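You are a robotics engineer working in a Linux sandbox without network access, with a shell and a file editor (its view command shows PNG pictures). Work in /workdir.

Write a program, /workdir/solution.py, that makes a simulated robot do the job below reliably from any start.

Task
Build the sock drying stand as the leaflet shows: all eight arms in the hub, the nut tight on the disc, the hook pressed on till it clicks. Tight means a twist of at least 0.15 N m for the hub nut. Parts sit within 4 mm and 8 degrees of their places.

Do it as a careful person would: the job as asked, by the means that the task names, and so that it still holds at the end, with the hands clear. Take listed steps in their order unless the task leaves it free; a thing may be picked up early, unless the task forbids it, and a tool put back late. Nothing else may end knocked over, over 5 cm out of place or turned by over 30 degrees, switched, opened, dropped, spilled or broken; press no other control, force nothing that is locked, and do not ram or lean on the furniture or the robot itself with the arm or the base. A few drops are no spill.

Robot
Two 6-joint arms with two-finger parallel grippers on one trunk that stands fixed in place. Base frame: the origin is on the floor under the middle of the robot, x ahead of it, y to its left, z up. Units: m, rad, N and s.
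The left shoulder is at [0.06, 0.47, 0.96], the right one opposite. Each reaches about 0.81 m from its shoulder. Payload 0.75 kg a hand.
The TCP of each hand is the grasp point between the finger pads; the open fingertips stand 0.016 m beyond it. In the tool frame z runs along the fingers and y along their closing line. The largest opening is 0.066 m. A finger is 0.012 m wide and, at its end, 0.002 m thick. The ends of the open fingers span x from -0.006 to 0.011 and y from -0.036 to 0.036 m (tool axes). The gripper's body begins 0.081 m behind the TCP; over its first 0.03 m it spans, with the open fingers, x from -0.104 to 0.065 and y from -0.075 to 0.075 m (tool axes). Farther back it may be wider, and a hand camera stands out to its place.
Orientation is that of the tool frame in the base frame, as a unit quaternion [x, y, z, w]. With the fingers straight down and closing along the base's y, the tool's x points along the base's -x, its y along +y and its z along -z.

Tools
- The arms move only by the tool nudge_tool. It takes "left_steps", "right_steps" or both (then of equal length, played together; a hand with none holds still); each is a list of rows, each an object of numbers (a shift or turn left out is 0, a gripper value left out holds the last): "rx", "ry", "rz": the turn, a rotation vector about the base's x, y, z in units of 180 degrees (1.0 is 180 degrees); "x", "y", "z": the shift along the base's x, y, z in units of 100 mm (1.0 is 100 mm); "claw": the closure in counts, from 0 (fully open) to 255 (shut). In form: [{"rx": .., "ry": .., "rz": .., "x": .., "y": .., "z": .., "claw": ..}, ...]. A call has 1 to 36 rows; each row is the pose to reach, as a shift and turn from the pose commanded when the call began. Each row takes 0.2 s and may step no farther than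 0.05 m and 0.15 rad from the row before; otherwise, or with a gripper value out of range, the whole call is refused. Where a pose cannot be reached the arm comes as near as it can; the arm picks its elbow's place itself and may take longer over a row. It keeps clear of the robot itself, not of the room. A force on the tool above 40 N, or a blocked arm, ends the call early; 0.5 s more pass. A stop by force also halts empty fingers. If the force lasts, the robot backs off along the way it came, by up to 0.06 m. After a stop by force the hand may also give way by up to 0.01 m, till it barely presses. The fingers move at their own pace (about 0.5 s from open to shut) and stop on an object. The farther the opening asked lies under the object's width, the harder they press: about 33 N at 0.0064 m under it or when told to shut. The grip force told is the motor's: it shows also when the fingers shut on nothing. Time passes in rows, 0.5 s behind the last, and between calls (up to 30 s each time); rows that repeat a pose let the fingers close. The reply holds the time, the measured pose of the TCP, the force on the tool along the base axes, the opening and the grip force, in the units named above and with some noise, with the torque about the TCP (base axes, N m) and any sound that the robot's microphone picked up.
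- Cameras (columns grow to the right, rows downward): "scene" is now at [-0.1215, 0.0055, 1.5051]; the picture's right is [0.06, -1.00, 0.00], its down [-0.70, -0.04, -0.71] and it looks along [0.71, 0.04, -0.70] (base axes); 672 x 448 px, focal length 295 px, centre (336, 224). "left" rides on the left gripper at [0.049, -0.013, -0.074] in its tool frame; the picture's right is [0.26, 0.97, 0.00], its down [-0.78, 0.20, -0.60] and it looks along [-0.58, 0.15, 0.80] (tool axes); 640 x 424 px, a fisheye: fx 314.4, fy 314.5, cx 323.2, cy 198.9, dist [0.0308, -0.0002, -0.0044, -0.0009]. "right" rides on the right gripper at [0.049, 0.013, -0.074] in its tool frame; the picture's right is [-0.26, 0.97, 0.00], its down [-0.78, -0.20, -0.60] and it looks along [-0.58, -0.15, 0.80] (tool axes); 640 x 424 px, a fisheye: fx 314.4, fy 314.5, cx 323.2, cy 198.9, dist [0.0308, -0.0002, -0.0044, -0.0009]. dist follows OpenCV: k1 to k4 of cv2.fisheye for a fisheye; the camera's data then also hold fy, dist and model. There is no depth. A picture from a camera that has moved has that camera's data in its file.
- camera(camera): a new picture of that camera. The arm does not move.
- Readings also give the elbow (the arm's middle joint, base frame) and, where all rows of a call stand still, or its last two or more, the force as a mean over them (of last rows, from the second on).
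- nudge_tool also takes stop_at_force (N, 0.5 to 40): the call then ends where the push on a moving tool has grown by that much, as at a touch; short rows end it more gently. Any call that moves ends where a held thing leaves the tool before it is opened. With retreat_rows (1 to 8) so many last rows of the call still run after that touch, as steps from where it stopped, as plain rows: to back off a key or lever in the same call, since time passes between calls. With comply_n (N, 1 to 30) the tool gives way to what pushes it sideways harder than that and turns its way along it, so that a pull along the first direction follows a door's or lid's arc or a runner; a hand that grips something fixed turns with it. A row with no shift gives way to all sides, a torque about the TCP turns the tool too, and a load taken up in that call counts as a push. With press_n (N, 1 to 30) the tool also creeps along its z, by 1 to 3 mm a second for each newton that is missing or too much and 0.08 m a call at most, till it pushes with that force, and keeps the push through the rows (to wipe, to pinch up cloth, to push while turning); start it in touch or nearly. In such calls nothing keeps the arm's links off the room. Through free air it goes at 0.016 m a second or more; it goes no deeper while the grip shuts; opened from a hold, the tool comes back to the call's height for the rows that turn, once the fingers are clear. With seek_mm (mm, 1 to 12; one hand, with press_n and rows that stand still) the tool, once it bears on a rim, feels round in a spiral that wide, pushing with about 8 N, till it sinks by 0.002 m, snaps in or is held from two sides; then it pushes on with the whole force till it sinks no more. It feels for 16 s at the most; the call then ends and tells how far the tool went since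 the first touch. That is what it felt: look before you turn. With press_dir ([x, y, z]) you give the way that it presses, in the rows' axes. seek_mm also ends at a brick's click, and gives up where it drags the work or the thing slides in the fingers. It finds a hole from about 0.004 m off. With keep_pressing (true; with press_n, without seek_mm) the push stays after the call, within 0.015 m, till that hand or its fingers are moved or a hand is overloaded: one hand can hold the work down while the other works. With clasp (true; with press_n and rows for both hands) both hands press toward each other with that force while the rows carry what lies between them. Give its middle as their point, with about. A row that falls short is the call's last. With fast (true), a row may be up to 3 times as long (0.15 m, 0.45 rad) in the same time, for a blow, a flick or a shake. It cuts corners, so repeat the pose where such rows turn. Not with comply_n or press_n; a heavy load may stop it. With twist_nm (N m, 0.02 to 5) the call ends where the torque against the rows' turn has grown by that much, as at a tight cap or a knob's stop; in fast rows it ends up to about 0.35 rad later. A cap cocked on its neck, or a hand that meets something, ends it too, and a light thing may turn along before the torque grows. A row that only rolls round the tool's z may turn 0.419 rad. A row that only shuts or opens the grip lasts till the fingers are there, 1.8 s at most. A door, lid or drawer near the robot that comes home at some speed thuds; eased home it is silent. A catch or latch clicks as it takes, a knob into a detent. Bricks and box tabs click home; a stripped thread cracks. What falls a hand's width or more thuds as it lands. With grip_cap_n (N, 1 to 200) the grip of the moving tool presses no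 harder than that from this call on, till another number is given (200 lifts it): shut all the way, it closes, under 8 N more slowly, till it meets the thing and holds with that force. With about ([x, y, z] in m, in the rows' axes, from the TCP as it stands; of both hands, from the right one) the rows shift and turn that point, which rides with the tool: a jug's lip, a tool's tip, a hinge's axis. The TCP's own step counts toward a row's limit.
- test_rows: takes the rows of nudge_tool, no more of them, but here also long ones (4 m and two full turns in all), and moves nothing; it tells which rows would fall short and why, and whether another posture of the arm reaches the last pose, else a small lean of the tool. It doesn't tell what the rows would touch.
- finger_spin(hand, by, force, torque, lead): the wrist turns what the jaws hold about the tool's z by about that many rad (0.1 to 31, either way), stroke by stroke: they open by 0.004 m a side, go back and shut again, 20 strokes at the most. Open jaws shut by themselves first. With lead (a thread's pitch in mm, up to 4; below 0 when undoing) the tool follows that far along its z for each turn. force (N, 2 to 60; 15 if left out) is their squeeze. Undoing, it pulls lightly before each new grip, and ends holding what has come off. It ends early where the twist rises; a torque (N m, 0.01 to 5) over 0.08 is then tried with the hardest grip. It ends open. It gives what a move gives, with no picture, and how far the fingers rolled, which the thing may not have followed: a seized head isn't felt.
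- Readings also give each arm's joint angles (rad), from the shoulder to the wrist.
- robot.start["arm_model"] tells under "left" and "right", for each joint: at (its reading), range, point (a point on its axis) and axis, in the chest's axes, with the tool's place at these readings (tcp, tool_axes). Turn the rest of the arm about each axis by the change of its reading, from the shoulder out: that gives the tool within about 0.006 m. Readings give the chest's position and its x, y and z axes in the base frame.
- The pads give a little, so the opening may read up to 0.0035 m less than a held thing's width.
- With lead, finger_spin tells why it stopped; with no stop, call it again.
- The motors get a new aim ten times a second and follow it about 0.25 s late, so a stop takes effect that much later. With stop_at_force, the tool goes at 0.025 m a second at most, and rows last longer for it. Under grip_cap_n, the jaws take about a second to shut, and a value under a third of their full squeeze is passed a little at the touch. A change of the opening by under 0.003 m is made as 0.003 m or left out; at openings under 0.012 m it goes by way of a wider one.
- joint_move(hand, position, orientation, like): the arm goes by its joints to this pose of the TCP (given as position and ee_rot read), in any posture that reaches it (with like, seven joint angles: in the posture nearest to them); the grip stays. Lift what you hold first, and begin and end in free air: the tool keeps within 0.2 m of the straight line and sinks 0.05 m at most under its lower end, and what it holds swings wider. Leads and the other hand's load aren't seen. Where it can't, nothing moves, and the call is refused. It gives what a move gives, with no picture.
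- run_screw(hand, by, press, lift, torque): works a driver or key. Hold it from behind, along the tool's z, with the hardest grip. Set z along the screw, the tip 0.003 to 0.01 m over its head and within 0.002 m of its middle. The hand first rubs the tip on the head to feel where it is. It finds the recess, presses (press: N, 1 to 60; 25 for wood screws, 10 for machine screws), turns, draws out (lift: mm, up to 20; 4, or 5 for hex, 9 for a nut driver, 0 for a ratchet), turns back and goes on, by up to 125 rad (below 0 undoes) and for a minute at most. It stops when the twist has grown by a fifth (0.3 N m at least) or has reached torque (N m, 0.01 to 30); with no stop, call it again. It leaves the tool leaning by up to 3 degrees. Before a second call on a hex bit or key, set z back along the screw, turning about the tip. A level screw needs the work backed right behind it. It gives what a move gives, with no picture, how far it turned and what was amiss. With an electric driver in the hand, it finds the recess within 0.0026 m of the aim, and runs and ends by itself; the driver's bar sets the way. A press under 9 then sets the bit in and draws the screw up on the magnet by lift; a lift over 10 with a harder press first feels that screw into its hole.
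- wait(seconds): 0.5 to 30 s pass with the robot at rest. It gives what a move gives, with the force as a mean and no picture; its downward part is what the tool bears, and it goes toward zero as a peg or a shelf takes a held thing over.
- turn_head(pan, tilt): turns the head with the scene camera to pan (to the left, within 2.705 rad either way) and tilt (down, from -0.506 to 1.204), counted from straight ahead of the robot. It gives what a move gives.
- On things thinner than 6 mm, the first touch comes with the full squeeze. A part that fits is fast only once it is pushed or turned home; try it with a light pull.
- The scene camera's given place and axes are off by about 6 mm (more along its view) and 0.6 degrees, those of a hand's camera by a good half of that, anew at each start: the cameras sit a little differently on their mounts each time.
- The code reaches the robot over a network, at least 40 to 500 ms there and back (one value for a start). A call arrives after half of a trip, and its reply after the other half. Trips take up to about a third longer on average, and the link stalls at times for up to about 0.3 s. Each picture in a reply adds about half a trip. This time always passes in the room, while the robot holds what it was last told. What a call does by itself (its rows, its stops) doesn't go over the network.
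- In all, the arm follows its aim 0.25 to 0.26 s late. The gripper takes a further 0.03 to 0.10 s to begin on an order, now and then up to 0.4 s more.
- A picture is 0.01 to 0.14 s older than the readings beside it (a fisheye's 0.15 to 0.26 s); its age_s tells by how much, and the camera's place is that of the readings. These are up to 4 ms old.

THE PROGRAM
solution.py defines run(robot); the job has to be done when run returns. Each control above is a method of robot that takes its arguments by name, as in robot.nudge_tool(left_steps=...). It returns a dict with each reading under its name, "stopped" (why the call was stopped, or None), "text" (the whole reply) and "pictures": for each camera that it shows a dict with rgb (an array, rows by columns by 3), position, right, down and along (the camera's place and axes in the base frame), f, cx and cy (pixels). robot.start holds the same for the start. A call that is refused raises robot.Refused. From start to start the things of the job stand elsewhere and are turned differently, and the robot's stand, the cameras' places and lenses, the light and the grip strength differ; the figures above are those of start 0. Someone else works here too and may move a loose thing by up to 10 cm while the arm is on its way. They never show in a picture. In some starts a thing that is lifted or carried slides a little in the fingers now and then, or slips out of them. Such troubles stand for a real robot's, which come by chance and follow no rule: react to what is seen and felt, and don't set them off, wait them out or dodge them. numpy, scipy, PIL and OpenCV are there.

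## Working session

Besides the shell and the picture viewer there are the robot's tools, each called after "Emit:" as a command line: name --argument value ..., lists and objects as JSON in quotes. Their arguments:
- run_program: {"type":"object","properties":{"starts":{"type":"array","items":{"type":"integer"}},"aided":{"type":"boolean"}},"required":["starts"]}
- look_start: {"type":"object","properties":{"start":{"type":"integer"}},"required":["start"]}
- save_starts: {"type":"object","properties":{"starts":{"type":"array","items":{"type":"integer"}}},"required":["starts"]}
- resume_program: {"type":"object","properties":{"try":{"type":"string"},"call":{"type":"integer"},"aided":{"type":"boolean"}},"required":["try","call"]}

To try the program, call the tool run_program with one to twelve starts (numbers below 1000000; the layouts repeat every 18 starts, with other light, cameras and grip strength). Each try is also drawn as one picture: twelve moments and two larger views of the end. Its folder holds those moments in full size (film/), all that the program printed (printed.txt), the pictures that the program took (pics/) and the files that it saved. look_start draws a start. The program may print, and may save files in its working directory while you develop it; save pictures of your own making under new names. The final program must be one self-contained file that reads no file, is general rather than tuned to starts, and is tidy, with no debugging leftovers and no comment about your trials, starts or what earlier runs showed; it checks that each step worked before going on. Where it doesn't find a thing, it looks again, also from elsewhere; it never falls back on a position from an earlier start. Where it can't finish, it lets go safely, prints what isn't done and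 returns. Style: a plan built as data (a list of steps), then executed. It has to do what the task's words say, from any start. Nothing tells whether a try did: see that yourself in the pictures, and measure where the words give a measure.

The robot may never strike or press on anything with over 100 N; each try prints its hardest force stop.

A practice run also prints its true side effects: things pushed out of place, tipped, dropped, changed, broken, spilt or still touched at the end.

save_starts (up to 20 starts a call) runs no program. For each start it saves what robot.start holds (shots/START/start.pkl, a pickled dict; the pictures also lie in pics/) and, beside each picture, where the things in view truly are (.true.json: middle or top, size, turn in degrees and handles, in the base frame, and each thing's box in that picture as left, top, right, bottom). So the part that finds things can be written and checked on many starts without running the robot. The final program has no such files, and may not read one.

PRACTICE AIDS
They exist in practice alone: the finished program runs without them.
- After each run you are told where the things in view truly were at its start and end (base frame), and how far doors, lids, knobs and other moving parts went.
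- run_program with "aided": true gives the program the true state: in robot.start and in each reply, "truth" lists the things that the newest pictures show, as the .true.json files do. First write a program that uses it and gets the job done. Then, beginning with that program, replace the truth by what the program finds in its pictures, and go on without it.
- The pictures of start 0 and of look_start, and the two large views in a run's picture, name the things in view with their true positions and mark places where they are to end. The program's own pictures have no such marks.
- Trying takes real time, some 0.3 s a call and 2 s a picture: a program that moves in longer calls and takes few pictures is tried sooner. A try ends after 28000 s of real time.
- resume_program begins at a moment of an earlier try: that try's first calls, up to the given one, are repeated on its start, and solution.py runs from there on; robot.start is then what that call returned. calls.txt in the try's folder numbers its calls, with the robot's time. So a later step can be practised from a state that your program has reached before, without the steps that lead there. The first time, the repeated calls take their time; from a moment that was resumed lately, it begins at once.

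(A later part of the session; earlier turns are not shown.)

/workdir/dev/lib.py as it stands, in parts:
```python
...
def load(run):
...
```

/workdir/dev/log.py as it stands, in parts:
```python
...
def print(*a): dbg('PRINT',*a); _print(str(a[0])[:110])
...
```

View /tmp/m.png

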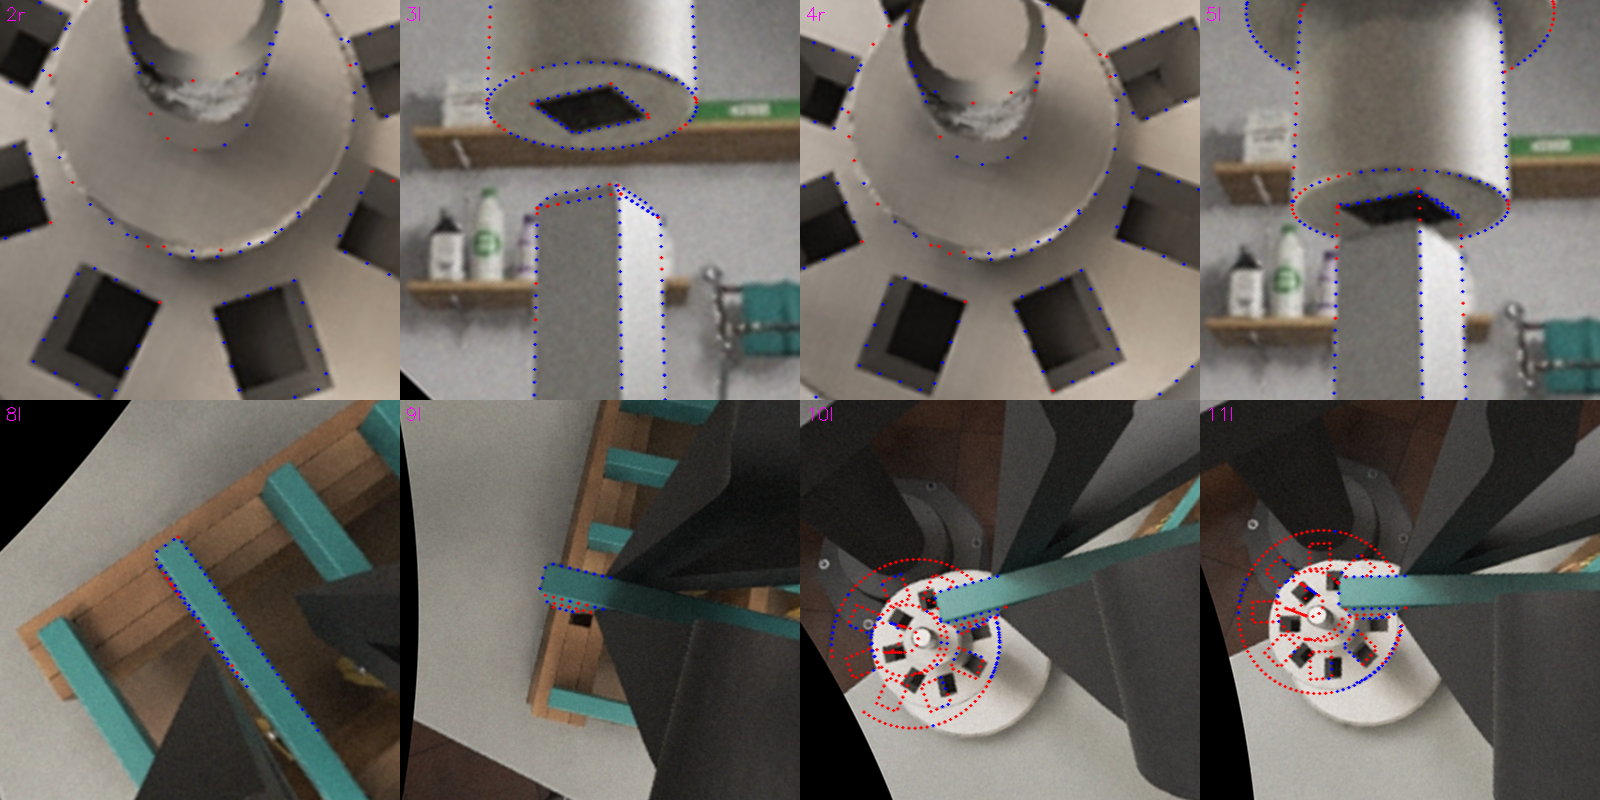

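```bash
cd /workdir && cat dev/e6.py; cat > /tmp/t.py <<'EOF'
exec(open('/workdir/dev/lib.py').read())
d=pickle.load(open('/workdir/runs/008_start3/log.pkl','rb')); L=d['log']; print(len(L))
EOF
python3 /tmp/t.py; head -c 3000 runs/008_start3/dbg.txt 2>/dev/null || head -c 3000 runs/008_start3/printed.txt
```

```text
def experiment(robot):
    rig=Rig(robot); arm=rig.arms['left']; R={}; DUMP['R']=R
    T=pose([0.36,0.1,1.0])@attitude(-0.9); q0=arm.solve(T); arm.jump(arm.solve(pose([0.3,0.5,1.05])@attitude(0)))
    r=rig.arms['right']; r.jump(r.solve(park(r))); goto(arm,T)
    cmd=[arm.tool(arm.aim)]; C0=cmd[0]
    def raw(tag,Ts):
        rows=[dict(zip(("x","y","z","rx","ry","rz"),np.r_[s[:3]*10,s[3:]/np.pi].tolist())) for s in [between(cmd[0],U) for U in Ts]]
        t=time.time(); rig.call('nudge_tool',left_steps=rows); cmd[0]=Ts[-1]
        R.setdefault(tag,[]).append((cmd[0],arm.joints(),arm.reading('ft_force'),arm.reading('wrist_torque'),rig.readings['clock'],time.time()-t))
    rad=unit([0.3,-0.37,0]); lat=np.cross(UP,rad); Z=np.zeros(3)
    for tag,d,n,pre in (('up',np.r_[UP*1e-4,Z],24,150),('rad',np.r_[rad*1e-4,Z],24,150),('pitch',np.r_[Z,lat*1e-3],30,100),('roll',np.r_[Z,UP*1e-3],30,100),('pitch5',np.r_[Z,lat*5e-3],16,20)):
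        raw('x',[nudged(C0,-pre*d),nudged(C0,-pre*d)]); raw(tag,[C0])
        for k in range(n): raw(tag,[nudged(cmd[0],d)])
        raw('x',[C0])
    rng=np.random.default_rng(0)
    for tag,amps,rep,signs in (('dj',np.linspace(1.8,0.4,12),1,[1,1,-1,1,1,1]),('dj2',np.linspace(1.6,0.4,12),2,[1,1,-1,1,1,1]),('dj3',np.linspace(2.0,0.0,36),1,[1,1,-1,1,1,1])):
        for k in range(10):
            U=nudged(C0,np.r_[rng.normal(size=3)*0.003,rng.normal(size=3)*0.01]); a=backward(arm.shoulder,U)
            raw(tag,[arm.tool(a+(-1)**i*x*DEAD_BAND*signs) for i,x in enumerate(amps) for _ in range(rep)][:35]+[U])
172
[172 v-1] cpu 0.85192593
```

```bash
cd /workdir && ls && wc -l src/*.py dev/*.py
```

```text
__pycache__
build.sh
d.sh
dev
pics
runs
shots
solution.py
src
start0
   131 src/10_geometry.py
   153 src/15_shapes.py
    69 src/18_parts.py
    59 src/20_pictures.py
    90 src/30_calibration.py
   136 src/35_fitting.py
   169 src/40_search.py
   249 src/50_robot.py
   119 src/55_bench.py
   185 src/60_moves.py
   210 src/65_handling.py
   215 src/70_building.py
    55 dev/base0.py
    24 dev/calib.py
     8 dev/calls.py
    19 dev/cam0.py
    16 dev/e1.py
    32 dev/e2.py
    27 dev/e3.py
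    50 dev/e4.py
    38 dev/e5.py
    19 dev/e6.py
    10 dev/e7.py
    17 dev/e8.py
    56 dev/fitkin.py
    14 dev/fits.py
    54 dev/kin0.py
    35 dev/layouts.py
   106 dev/lib.py
    67 dev/log.py
    26 dev/models.py
     5 dev/resume.py
    63 dev/sfm.py
     2 dev/state.py
    14 dev/sub.py
  2542 total
```

```bash
cd /workdir && cat src/10_geometry.py src/15_shapes.py src/18_parts.py
```

```text
"""Builds the sock drying stand: pole, hub, eight arms, disc, nut and hook.

The arms first calibrate themselves from their own pictures. Parts are found by matching the edges of
their models to the pictures, each fit is steered by eye, and each step is checked before the next.
"""
import dataclasses
import functools
import itertools

import cv2
import numpy as np
from scipy import sparse
from scipy.optimize import linear_sum_assignment
from scipy.sparse.csgraph import connected_components, shortest_path
from scipy.spatial import ConvexHull
from scipy.spatial.transform import Rotation

MM = 0.001
DEG = np.pi / 180
UP = np.array([0.0, 0.0, 1.0])


class Failure(Exception):
    """Something did not work out; the step may be tried again."""


class Stopped(Failure):
    """The robot ended a move early."""


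# ---------------------------------------------------------------- poses (4 x 4 matrices)

def unit(v):
    v = np.asarray(v, float)
    return v / (np.linalg.norm(v, axis=-1, keepdims=True) + 1e-12)


def pose(position=(0, 0, 0), axes=np.eye(3)):
    T = np.eye(4)
    T[:3, :3], T[:3, 3] = axes, position
    return T


def shift(x=0.0, y=0.0, z=0.0):
    return pose((x, y, z))


def turn(axis, angle):
    i, j = {"x": (1, 2), "y": (2, 0), "z": (0, 1)}[axis]
    T = np.eye(4)
    T[i, i] = T[j, j] = np.cos(angle)
    T[j, i] = np.sin(angle)
    T[i, j] = -T[j, i]
    return T


def inverse(T):
    return pose(-T[:3, 3] @ T[:3, :3], T[:3, :3].T)


def apply(T, points):
    return np.asarray(points) @ T[:3, :3].T + T[:3, 3]


def nudged(T, step):
    """The pose shifted by step[:3] and turned about its own origin by step[3:], both in the outer axes."""
    return pose(T[:3, 3] + step[:3], Rotation.from_rotvec(step[3:]).as_matrix() @ T[:3, :3])


def between(A, B):
    """The step for which nudged(A, step) is B."""
    return np.r_[B[:3, 3] - A[:3, 3], Rotation.from_matrix(B[:3, :3] @ A[:3, :3].T).as_rotvec()]


def heading(v):
    return np.arctan2(v[1], v[0])


def wrapped(angle, period=2 * np.pi):
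    return (angle + period / 2) % period - period / 2


def angle_between(a, b):
    return np.arccos(np.clip(unit(a) @ unit(b), -1, 1))


def cross_matrices(v):
    return np.cross(np.eye(3), v[..., None, :])


# ---------------------------------------------------------------- kinematics

UPPER_ARM = (0.0595, 0.0, 0.3)
FOREARM = 0.3
HAND = 0.1998
CHAIN = (("z", (0, 0, 0)), ("y", UPPER_ARM), ("y", (0, 0, 0)), ("z", (0, 0, FOREARM)), ("y", (0, 0, 0)),
         ("z", (0, 0, HAND)))


def forward(shoulder, q):
    """The tool's pose, and a point and the direction of each joint's axis."""
    T, points, axes = shoulder, [], []
    for (axis, link), angle in zip(CHAIN, q):
        points.append(T[:3, 3])
        axes.append(T[:3, "xyz".index(axis)])
        T = T @ turn(axis, angle) @ pose(link)
    return T, np.array(points), np.array(axes)


def backward(shoulder, T):
    """Joint angles for one or many tool poses, with the elbow up and the wrist bent forward; NaN if too far."""
    T = inverse(shoulder) @ T
    x, y, z = np.moveaxis(T[..., :3, 3] - HAND * T[..., :3, 2], -1, 0)
    upper, crank = np.linalg.norm(UPPER_ARM), np.arctan2(UPPER_ARM[0], UPPER_ARM[2])
    cosine = (x ** 2 + y ** 2 + z ** 2 - upper ** 2 - FOREARM ** 2) / (2 * upper * FOREARM)
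    bend = np.arccos(np.where(np.abs(cosine) <= 1, cosine, np.nan))
    waist = np.arctan2(y, x)
    slope = np.arctan2(np.hypot(x, y), z) + bend - np.arctan2(FOREARM * np.sin(bend), upper + FOREARM * cosine)
    c, s, C, S = (f(angle)[..., None] for angle in (waist, slope) for f in (np.cos, np.sin))
    outward, sideways = c * T[..., 0, :3] + s * T[..., 1, :3], c * T[..., 1, :3] - s * T[..., 0, :3]
    under, ahead = C * outward - S * T[..., 2, :3], S * outward + C * T[..., 2, :3]
    return np.stack([waist, slope - bend - crank, bend + crank, np.arctan2(sideways[..., 2], under[..., 2]),
                     np.arccos(np.clip(ahead[..., 2], -1, 1)), np.arctan2(ahead[..., 1], -ahead[..., 0])], -1)


def jacobian(shoulder, q, point):
    """How a point that rides with the tool shifts and turns for each joint."""
    _, points, axes = forward(shoulder, q)
    return np.vstack([np.cross(axes, point - points).T, axes.T])


# ---------------------------------------------------------------- shapes (drawn in mm, kept in m)

class Shape:
    """Convex solids, and samples of the edges that a camera may see of them.

    An edge sample is a point, a direction and a radius. With a radius it stands for the outline of a round
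    body about that point, to the left or the right by its sign."""

    def __init__(self, hulls=(), edges=np.zeros((0, 7))):
        self.hulls, self.edges = list(hulls), edges

    def __add__(self, other):
        return Shape(self.hulls + other.hulls, np.vstack([self.edges, other.edges]))

    def at(self, T):
        edges = np.c_[apply(T, self.edges[:, :3]), self.edges[:, 3:6] @ T[:3, :3].T, self.edges[:, 6]]
        return Shape([apply(T, hull) for hull in self.hulls], edges)

    def faces(self):
        planes = [np.unique(ConvexHull(hull).equations.round(6), axis=0) for hull in self.hulls]
        return np.vstack(planes), np.cumsum([0] + [len(p) for p in planes[:-1]])

    def corners(self):
        return np.vstack(self.hulls)

    def ball(self):
        centre = (self.corners.min(0) + self.corners.max(0)) / 2
        return centre, np.linalg.norm(self.corners - centre, axis=1).max()

    def cloud(self):
        """Corners and points along the edges, some millimetres apart."""
        points = np.vstack(self.hulls + [self.edges[:, :3]])
        return points[np.unique(np.round(points / (5 * MM)), axis=0, return_index=True)[1]]

    def distance(self, points):
        """How far outside the solids the points are, at the least."""
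        planes, first = self.faces
        return np.maximum.reduceat(points @ planes[:, :3].T + planes[:, 3], first, 1).min(1)

    def blocks(self, points, eye, margin):
        """Which of the lines from the eye to the points pass through the solids, grown by the margin."""
        planes, first = self.faces
        start = planes[:, :3] @ eye + planes[:, 3] - margin
        slope = (points - eye) @ planes[:, :3].T + 1e-12
        enter = np.maximum.reduceat(np.where(slope < 0, -start / slope, 0), first, 1)
        leave = np.minimum.reduceat(np.where(slope > 0, -start / slope, 1), first, 1)
        return np.any((enter > 0) & (enter < np.minimum(leave, 1)), 1)


def joined(shapes):
    return sum(shapes, Shape())


def line(points, radius=0.0, spacing=2.03):
    """The edge along a row of points; with a radius, the two outlines of a rod along them."""
    points = np.asarray(points, float)
    steps = np.diff(points, axis=0)
    run = np.r_[0, np.cumsum(np.linalg.norm(steps, axis=1))]
    count = max(2, int(run[-1] / spacing))
    where = (np.arange(count) + 0.5) * run[-1] / count
    piece = np.searchsorted(run, where) - 1
    direction = unit(steps[piece])
    samples = (points[piece] + direction * (where - run[piece])[:, None]) * MM
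    sides = (radius, -radius) if radius else (0,)
    return Shape([], np.vstack([np.c_[samples, direction, np.full(count, side * MM)] for side in sides]))


def loop(points):
    return line(np.vstack([points, points[:1]]))


def circle(radius, z, corners=96):
    angle = np.arange(corners) * 2 * np.pi / corners
    return np.c_[radius * np.cos(angle), radius * np.sin(angle), np.full(corners, z)]


def rectangle(x0, x1, y0, y1, z):
    return np.array([[x0, y0, z], [x1, y0, z], [x1, y1, z], [x0, y1, z]], float)


def prism(bottom, top):
    uprights = joined(line(pair) for pair in zip(bottom, top))
    return Shape([np.vstack([bottom, top]) * MM]) + loop(bottom) + loop(top) + uprights


def block(x0, x1, y0, y1, z0, z1):
    return prism(rectangle(x0, x1, y0, y1, z0), rectangle(x0, x1, y0, y1, z1))


def drum(radius, z0, z1):
    solid = Shape([np.vstack([circle(radius, z0, 20), circle(radius, z1, 20)]) * MM])
    return solid + loop(circle(radius, z0)) + loop(circle(radius, z1)) + line([[0, 0, z0], [0, 0, z1]], radius)


def wire(points, radius):
    ball = radius * np.vstack([np.eye(3), -np.eye(3)])
    hulls = [np.vstack([a + ball, b + ball]) * MM for a, b in zip(points, points[1:])]
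    return Shape(hulls) + line(points, radius)


def hidden(points, eye, screens, margin=0.0):
    """Which points the screens hide from the eye. A screen is a shape, its pose and a margin of its own."""
    result = np.zeros(len(points), bool)
    for shape, T, own_margin in screens:
        centre, radius = shape.ball
        offset = apply(T, centre) - eye
        along = np.clip(unit(points - eye) @ offset, 0, np.linalg.norm(points - eye, axis=1))
        near = ~result & (offset @ offset - along * (2 * unit(points - eye) @ offset - along) < (radius + 0.01) ** 2)
        if near.any():
            back = inverse(T)
            result[near] = shape.blocks(apply(back, points[near]), apply(back, eye), own_margin + margin)
    return result


def clearance(bodies, others, enough=0.03):
    """The least gap between two lists of shapes with their poses, as far as it is less than enough."""
    least = enough
    for pair in itertools.product(bodies, others):
        for (shape, T), (other, U) in (pair, pair[::-1]):
            relative = inverse(U) @ T
            centre, radius = other.ball
            if np.linalg.norm(apply(relative, shape.ball[0]) - centre) > shape.ball[1] + radius + least:
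                break
            points = apply(relative, shape.cloud)
            points = points[np.linalg.norm(points - centre, axis=1) < radius + max(least, 0)]
            least = other.distance(points).min(initial=least)
    return least


def footprint_gap(shape, T, points):
    """How far, seen from above, the points lie outside a shape's convex outline."""
    sides = ConvexHull(apply(T, shape.corners)[:, :2]).equations
    return (points[..., :2] @ sides[:, :2].T + sides[:, 2]).max(-1)


FINGER = (prism(rectangle(-4, 7.5, 0, 2, 16), rectangle(-11, 20, 0, 18, -42))
          + prism(rectangle(-11, 24, 0, 19, -42), rectangle(-13, 29, 0, 26, -52))
          + prism(rectangle(-13, 29, 0, 26, -52), rectangle(-15, 20, 0, 27, -81)))
OTHER_FINGER = FINGER.at(np.diag([1.0, -1, 1, 1]))
PALM = (block(-32, 32, -75, 75, -125, -81) + block(-104, -32, -32, 32, -150, -81)
        + block(32, 65, -32, 32, -115, -66) + block(-35, 35, -35, 35, -225, -125))
FOREARM_LINK = block(-35, 35, -35, 35, -300, 30)
UPPER_LINK = block(-30, 45, -45, 45, 0, 335)


def hand_bodies(tool, opening):
    return [(FINGER, tool @ shift(y=opening / 2)), (OTHER_FINGER, tool @ shift(y=-opening / 2)), (PALM, tool)]


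# ---------------------------------------------------------------- the things of the job

@dataclasses.dataclass(eq=False)
class Kind:
    """A kind of thing: its shape, how many turns about its z look alike (0: all), and how it may lie."""
    name: str
    shape: Shape
    sides: int
    tilts: tuple = (0,)
    teal: bool = False

    def rests(self):
        """Its poses at rest on the plane z = 0, with its middle over the origin."""
        turned = [turn("x", tilt * DEG) @ pose(-self.shape.ball[0]) for tilt in self.tilts]
        return [shift(z=-apply(T, self.shape.cloud)[:, 2].min()) @ T for T in turned]


def square(half, z):
    return rectangle(-half, half, -half, half, z)


def around(shape, count):
    return joined(shape.at(turn("z", 2 * np.pi * k / count)) for k in range(count))


def cone(radius0, z0, radius1, z1):
    return Shape([np.vstack([circle(radius0, z0, 20), circle(radius1, z1, 20)]) * MM]) + loop(circle(radius1, z1))


def plate(corners, half_width):
    """A flat piece in the plane y = 0, from its corners (x, z)."""
    return prism(*(np.insert(np.array(corners, float), 1, y, 1) for y in (-half_width, half_width)))


def lobes(z):
    return circle(1, z, 32) * np.c_[np.tile([[15.4], [14.9], [14.4], [14.9]], (8, 2)), np.ones(32)]


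def peg(x):
    return plate([(x - 4.2, -48), (x + 4.2, -48), (x + 7.6, -6), (x - 7.6, -6)], 3.9)


BOW = [[15.1 * np.cos(a), 0, 43 + 15.1 * np.sin(a)] for a in np.linspace(-42, 190, 13) * DEG]
BAR = plate([(-4.9, 0), (126.5, 3.4), (126.5, 13.6), (-4.9, 13.6)], 3.9) + block(-4.4, 4.4, -3.3, 3.3, -17, 0)
HUB_SOCKET = Shape([np.vstack([square(8, 1), square(8, 2)]) * MM]) + loop(square(8.1, 0))

FOOT = Kind("foot", drum(75.3, 0, 9.5) + cone(75.3, 9.5, 71.4, 16) + drum(20, 16, 61) + loop(square(8.05, 61)), 4)
POLE = Kind("pole", prism(square(6.3, 0), square(7.9, 2.5)) + block(-7.9, 7.9, -7.9, 7.9, 2.5, 147.5)
            + prism(square(7.9, 147.5), square(6.3, 150)), 4, (0, 90))
HUB = Kind("hub", drum(19, 0, 38) + drum(29, 38, 61.4) + drum(11, 61.4, 75) + drum(3.8, 75, 96.3) + HUB_SOCKET
           + around(loop(rectangle(14.75, 24.05, -3.7, 3.7, 61.4)), 8), 4, (0, 76, 90))
PEG_ARM = Kind("arm", BAR + peg(56) + peg(114.3), 1, (90, -90), teal=True)
DISC = Kind("disc", drum(26.9, 0.3, 9.6) + loop(circle(4.5, 0.3)) + loop(circle(4.5, 9.6)), 0)
NUT = Kind("nut", drum(11, 0, 5.5) + Shape([np.vstack([circle(15, 5.5, 8), circle(15, 14.3, 8), circle(11, 16, 8)]) * MM])
           + loop(lobes(5.5)) + loop(lobes(14.3)) + line([[0, 0, 5.5], [0, 0, 14.3]], 15.1)
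           + drum(10.9, 16, 18.8) + drum(3.3, 18.8, 28.2), 8, (0, 90, 132), teal=True)
HOOK = Kind("hook", drum(8.9, 0, 16.4) + cone(8.9, 16.4, 6.8, 18) + loop(circle(3.9, 0))
            + wire(np.array([[0, 0, 18], [0, 0, 25.4]] + BOW), 2.65), 1, (98, -98, 0))
RACK = Kind("arm board", block(-90, 90, -140, 140, 0, 6) + block(-77.5, -53.5, -138, 138, 6, 62)
            + block(14, 24, -139, 139, 6, 62), 1)
BOARD = Kind("hub board", block(-85, 85, -125, 125, 0, 8) + drum(18, 8, 28).at(shift(0.045, 0.09))
             + drum(3, 8, 16).at(shift(-0.045, -0.085)), 1)
LEAFLET = Kind("leaflet", plate([(-96, 0), (45, 265), (47, 0)], 210), 1)

RACK_SLOTS = [shift(-0.0653, 0.036 * (k - 3.5), 0.062) for k in range(8)]
CUP = shift(0.045, 0.09, 0.008)
```

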